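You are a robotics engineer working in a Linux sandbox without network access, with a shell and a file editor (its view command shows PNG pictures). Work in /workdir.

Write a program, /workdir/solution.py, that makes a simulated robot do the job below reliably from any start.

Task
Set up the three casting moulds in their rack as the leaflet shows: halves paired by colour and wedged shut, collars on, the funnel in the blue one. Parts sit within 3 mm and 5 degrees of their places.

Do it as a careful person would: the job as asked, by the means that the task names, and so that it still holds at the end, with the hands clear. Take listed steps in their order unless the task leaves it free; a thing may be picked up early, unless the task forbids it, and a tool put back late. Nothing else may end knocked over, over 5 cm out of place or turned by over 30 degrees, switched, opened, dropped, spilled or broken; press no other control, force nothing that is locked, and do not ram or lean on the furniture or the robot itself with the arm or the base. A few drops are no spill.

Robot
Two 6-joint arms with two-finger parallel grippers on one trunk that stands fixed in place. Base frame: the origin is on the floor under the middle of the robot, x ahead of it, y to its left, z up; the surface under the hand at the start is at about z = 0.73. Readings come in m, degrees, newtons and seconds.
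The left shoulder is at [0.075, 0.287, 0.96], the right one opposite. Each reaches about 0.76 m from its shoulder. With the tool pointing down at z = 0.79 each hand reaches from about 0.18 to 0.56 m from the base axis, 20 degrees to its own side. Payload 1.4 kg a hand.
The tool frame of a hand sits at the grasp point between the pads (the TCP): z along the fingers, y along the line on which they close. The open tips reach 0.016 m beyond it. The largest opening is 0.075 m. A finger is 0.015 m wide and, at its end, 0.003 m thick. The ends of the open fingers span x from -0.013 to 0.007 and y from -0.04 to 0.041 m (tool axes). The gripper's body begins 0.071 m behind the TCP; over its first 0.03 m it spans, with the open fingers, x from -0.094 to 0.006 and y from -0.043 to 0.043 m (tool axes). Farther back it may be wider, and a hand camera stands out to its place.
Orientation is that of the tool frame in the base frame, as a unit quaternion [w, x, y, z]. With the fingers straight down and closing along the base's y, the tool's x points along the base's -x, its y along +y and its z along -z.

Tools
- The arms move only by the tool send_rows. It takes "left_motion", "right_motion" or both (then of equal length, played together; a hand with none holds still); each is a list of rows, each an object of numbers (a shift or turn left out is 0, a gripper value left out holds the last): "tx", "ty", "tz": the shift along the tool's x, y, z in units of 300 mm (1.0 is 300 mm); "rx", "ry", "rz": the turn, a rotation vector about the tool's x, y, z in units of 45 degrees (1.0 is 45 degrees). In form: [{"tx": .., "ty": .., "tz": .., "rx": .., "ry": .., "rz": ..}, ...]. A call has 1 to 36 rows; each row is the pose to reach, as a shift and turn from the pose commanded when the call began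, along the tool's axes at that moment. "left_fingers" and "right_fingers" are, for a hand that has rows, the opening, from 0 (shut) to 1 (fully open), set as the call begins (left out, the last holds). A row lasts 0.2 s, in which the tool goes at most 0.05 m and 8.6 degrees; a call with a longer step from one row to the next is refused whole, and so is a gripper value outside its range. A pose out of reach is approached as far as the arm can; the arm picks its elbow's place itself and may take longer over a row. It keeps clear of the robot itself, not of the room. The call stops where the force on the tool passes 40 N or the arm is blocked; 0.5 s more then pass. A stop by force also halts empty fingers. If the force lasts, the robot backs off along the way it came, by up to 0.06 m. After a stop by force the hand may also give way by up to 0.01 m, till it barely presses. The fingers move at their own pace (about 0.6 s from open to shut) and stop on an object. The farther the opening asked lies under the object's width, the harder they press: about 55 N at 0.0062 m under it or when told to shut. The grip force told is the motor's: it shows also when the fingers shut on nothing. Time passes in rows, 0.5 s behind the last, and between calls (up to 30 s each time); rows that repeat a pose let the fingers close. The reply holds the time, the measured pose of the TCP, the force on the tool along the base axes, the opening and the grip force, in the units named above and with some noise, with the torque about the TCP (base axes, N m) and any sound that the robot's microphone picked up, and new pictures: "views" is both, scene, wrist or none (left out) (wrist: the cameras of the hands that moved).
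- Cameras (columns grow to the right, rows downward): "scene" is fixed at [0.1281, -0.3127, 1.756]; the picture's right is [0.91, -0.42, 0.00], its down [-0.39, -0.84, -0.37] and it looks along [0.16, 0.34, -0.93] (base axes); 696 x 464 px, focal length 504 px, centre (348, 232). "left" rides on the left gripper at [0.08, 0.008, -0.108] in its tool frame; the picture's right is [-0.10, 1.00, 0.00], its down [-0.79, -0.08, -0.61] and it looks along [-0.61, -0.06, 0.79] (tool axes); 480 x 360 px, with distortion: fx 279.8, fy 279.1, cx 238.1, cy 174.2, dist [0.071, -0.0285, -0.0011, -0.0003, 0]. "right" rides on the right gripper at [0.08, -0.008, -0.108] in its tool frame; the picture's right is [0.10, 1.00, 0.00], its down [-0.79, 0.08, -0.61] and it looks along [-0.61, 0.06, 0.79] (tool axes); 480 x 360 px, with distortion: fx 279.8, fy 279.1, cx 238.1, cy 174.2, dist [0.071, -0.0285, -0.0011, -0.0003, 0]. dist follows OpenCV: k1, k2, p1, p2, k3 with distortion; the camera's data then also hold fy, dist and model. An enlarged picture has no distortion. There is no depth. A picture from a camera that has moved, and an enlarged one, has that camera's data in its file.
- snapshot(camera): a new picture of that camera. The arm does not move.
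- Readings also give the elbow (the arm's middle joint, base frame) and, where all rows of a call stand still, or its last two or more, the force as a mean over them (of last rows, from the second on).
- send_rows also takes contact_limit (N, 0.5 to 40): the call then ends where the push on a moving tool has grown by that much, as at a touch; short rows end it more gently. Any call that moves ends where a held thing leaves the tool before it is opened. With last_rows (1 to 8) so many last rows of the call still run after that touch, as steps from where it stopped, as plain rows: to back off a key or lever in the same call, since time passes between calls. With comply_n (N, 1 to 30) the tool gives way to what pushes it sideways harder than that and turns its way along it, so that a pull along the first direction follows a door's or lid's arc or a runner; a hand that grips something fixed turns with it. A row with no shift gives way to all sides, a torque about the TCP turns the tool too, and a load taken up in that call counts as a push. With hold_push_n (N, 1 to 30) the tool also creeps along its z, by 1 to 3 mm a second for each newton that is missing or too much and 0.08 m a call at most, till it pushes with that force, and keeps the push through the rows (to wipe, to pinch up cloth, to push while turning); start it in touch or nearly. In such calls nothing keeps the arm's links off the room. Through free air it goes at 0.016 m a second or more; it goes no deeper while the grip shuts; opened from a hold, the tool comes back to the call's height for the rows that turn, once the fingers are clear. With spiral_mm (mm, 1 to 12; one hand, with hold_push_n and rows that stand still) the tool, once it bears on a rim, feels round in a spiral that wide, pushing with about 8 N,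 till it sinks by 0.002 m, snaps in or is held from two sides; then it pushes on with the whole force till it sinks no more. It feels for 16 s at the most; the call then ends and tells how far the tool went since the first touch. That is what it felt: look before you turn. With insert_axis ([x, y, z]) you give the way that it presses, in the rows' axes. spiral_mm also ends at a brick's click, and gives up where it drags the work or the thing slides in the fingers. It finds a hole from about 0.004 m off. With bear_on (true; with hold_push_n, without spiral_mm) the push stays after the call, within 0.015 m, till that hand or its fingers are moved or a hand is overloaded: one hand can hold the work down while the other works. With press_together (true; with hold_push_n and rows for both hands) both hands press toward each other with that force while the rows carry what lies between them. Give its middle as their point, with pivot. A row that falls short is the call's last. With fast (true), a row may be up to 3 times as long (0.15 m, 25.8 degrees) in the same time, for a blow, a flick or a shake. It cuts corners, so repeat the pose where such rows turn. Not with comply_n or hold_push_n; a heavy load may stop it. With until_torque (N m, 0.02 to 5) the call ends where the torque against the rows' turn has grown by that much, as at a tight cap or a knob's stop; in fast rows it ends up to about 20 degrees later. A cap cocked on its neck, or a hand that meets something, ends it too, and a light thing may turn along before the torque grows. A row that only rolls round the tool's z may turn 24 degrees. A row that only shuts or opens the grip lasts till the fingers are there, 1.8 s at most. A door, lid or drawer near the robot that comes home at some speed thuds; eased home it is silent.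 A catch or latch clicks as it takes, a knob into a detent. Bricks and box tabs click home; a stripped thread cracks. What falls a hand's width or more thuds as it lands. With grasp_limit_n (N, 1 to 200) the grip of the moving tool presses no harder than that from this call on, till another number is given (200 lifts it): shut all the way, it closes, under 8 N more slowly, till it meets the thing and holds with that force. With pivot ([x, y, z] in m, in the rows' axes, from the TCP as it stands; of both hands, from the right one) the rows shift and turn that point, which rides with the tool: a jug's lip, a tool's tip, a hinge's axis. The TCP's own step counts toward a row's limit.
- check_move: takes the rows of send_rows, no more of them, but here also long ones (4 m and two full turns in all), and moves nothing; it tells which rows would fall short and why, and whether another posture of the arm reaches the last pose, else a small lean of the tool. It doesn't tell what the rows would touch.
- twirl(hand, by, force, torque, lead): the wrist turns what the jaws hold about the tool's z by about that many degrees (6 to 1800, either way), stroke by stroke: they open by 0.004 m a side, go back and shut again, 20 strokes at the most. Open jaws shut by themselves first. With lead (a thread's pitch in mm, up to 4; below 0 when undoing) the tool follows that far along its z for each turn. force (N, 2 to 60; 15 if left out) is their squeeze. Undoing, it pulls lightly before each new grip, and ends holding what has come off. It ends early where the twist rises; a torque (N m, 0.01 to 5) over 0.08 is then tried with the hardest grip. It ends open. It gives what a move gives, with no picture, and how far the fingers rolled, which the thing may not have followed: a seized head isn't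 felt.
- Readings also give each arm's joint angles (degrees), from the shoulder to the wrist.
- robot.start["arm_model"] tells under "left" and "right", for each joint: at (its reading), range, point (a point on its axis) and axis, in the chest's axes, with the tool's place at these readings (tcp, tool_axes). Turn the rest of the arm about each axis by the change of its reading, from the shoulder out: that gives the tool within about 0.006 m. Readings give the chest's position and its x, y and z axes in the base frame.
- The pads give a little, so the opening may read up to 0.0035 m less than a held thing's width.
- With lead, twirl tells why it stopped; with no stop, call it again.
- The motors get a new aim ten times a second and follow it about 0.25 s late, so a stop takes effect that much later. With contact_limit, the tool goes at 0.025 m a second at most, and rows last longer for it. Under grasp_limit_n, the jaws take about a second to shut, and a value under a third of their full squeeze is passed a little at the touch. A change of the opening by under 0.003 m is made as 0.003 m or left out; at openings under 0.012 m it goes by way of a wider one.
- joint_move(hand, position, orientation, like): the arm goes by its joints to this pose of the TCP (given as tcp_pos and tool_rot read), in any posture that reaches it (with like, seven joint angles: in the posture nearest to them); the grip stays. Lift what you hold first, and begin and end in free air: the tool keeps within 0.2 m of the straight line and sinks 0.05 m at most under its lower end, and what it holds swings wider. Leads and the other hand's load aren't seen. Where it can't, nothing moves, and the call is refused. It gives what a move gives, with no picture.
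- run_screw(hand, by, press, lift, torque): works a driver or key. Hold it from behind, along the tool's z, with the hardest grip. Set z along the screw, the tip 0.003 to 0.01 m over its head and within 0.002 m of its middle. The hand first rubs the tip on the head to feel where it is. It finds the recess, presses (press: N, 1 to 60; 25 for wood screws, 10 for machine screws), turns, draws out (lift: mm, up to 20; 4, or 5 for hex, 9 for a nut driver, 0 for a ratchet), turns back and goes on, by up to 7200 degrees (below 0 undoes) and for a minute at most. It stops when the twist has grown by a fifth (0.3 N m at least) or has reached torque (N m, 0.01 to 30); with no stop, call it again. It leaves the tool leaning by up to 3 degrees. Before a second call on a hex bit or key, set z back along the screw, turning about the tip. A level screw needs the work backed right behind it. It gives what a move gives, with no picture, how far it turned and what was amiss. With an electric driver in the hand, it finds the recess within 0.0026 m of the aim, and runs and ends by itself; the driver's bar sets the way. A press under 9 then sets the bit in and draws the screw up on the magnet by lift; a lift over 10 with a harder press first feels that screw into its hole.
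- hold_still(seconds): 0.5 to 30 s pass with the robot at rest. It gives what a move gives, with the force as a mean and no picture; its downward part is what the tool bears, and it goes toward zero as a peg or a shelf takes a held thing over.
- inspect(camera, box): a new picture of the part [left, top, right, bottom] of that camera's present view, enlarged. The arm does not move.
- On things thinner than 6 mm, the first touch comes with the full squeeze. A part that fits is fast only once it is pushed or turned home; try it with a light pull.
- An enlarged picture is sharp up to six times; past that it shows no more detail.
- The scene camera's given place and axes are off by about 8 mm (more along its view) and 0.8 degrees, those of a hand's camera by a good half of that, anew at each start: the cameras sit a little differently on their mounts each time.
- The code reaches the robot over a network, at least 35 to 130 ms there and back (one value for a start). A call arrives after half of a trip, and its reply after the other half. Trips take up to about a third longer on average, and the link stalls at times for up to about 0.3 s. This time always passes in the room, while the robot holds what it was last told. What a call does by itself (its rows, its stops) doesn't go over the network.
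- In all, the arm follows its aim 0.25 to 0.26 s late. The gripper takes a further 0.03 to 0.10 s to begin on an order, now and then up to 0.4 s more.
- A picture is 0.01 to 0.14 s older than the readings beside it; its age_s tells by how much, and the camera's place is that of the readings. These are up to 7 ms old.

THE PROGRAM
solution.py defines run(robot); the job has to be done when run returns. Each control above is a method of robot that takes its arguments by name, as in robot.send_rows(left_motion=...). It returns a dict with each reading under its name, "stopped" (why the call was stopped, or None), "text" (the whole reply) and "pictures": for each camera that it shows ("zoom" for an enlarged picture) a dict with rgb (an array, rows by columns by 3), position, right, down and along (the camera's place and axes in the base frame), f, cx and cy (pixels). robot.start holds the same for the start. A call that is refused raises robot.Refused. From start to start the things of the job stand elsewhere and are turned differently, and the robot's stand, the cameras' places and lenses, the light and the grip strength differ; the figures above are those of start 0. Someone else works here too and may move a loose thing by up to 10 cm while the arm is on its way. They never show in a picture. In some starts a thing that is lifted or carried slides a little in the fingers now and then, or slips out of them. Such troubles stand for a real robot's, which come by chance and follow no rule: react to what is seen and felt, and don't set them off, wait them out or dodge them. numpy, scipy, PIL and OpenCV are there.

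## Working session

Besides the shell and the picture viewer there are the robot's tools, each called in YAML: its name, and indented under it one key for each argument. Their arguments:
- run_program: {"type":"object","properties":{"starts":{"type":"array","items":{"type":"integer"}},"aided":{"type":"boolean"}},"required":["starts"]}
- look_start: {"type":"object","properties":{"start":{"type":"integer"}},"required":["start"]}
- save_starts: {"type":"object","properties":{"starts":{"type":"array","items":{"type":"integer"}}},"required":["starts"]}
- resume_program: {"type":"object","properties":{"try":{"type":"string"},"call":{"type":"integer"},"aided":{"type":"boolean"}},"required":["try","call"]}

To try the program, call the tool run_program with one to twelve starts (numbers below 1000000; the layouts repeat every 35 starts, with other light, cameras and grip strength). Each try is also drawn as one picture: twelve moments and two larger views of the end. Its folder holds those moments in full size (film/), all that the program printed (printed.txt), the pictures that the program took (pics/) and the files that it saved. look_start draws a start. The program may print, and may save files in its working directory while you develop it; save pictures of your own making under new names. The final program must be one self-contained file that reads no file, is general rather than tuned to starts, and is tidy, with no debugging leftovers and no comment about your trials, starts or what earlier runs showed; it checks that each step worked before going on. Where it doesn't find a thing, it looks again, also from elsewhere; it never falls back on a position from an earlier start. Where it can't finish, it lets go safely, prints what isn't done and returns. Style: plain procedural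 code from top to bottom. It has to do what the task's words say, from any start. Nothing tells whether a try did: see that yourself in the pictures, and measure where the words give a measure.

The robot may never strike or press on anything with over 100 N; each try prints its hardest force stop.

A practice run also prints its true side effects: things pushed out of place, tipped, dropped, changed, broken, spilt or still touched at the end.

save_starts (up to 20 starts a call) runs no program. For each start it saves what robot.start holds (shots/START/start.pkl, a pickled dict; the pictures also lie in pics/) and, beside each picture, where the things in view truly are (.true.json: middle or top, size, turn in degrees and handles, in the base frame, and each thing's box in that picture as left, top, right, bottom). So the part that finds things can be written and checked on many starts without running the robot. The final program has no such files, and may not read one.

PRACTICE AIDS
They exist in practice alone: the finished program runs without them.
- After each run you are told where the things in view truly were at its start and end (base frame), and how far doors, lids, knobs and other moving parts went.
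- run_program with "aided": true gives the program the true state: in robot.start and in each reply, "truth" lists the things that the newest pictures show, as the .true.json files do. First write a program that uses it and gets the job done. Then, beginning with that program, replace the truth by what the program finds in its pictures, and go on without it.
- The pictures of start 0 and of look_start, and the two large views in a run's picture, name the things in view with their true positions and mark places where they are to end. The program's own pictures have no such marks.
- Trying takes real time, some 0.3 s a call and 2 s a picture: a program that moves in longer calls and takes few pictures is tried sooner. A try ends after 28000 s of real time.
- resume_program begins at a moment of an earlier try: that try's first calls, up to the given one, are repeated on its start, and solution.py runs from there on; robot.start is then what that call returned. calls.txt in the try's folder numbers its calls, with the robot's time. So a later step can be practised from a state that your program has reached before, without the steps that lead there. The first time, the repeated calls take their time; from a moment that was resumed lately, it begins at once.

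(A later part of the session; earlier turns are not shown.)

View /workdir/tmp/a.png

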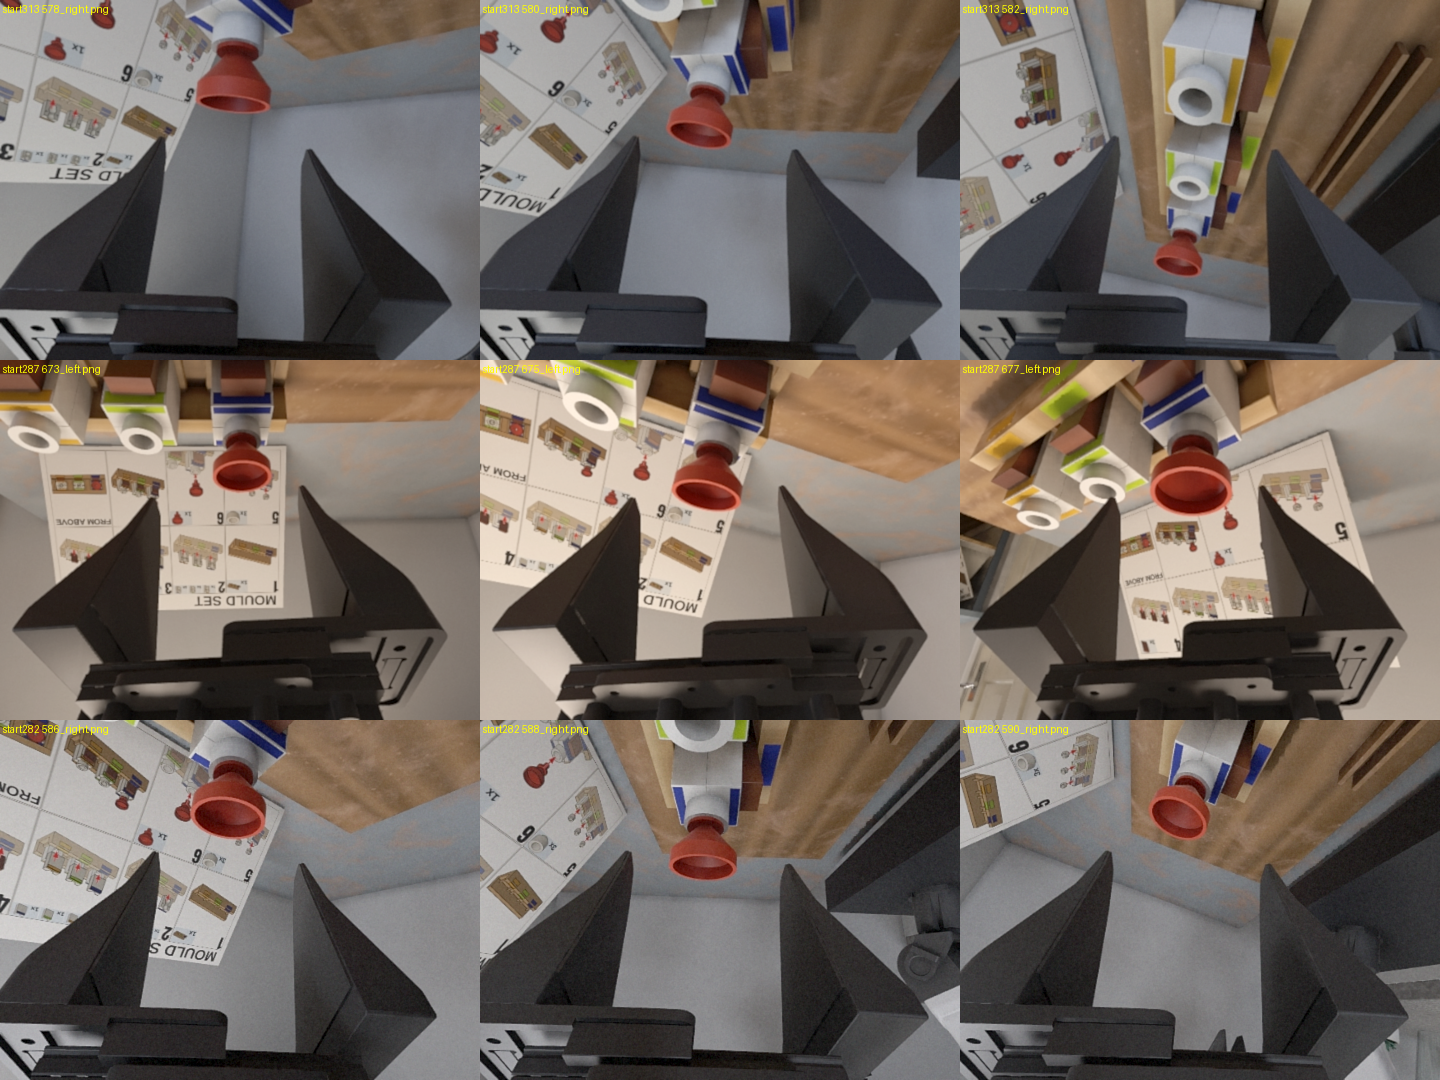

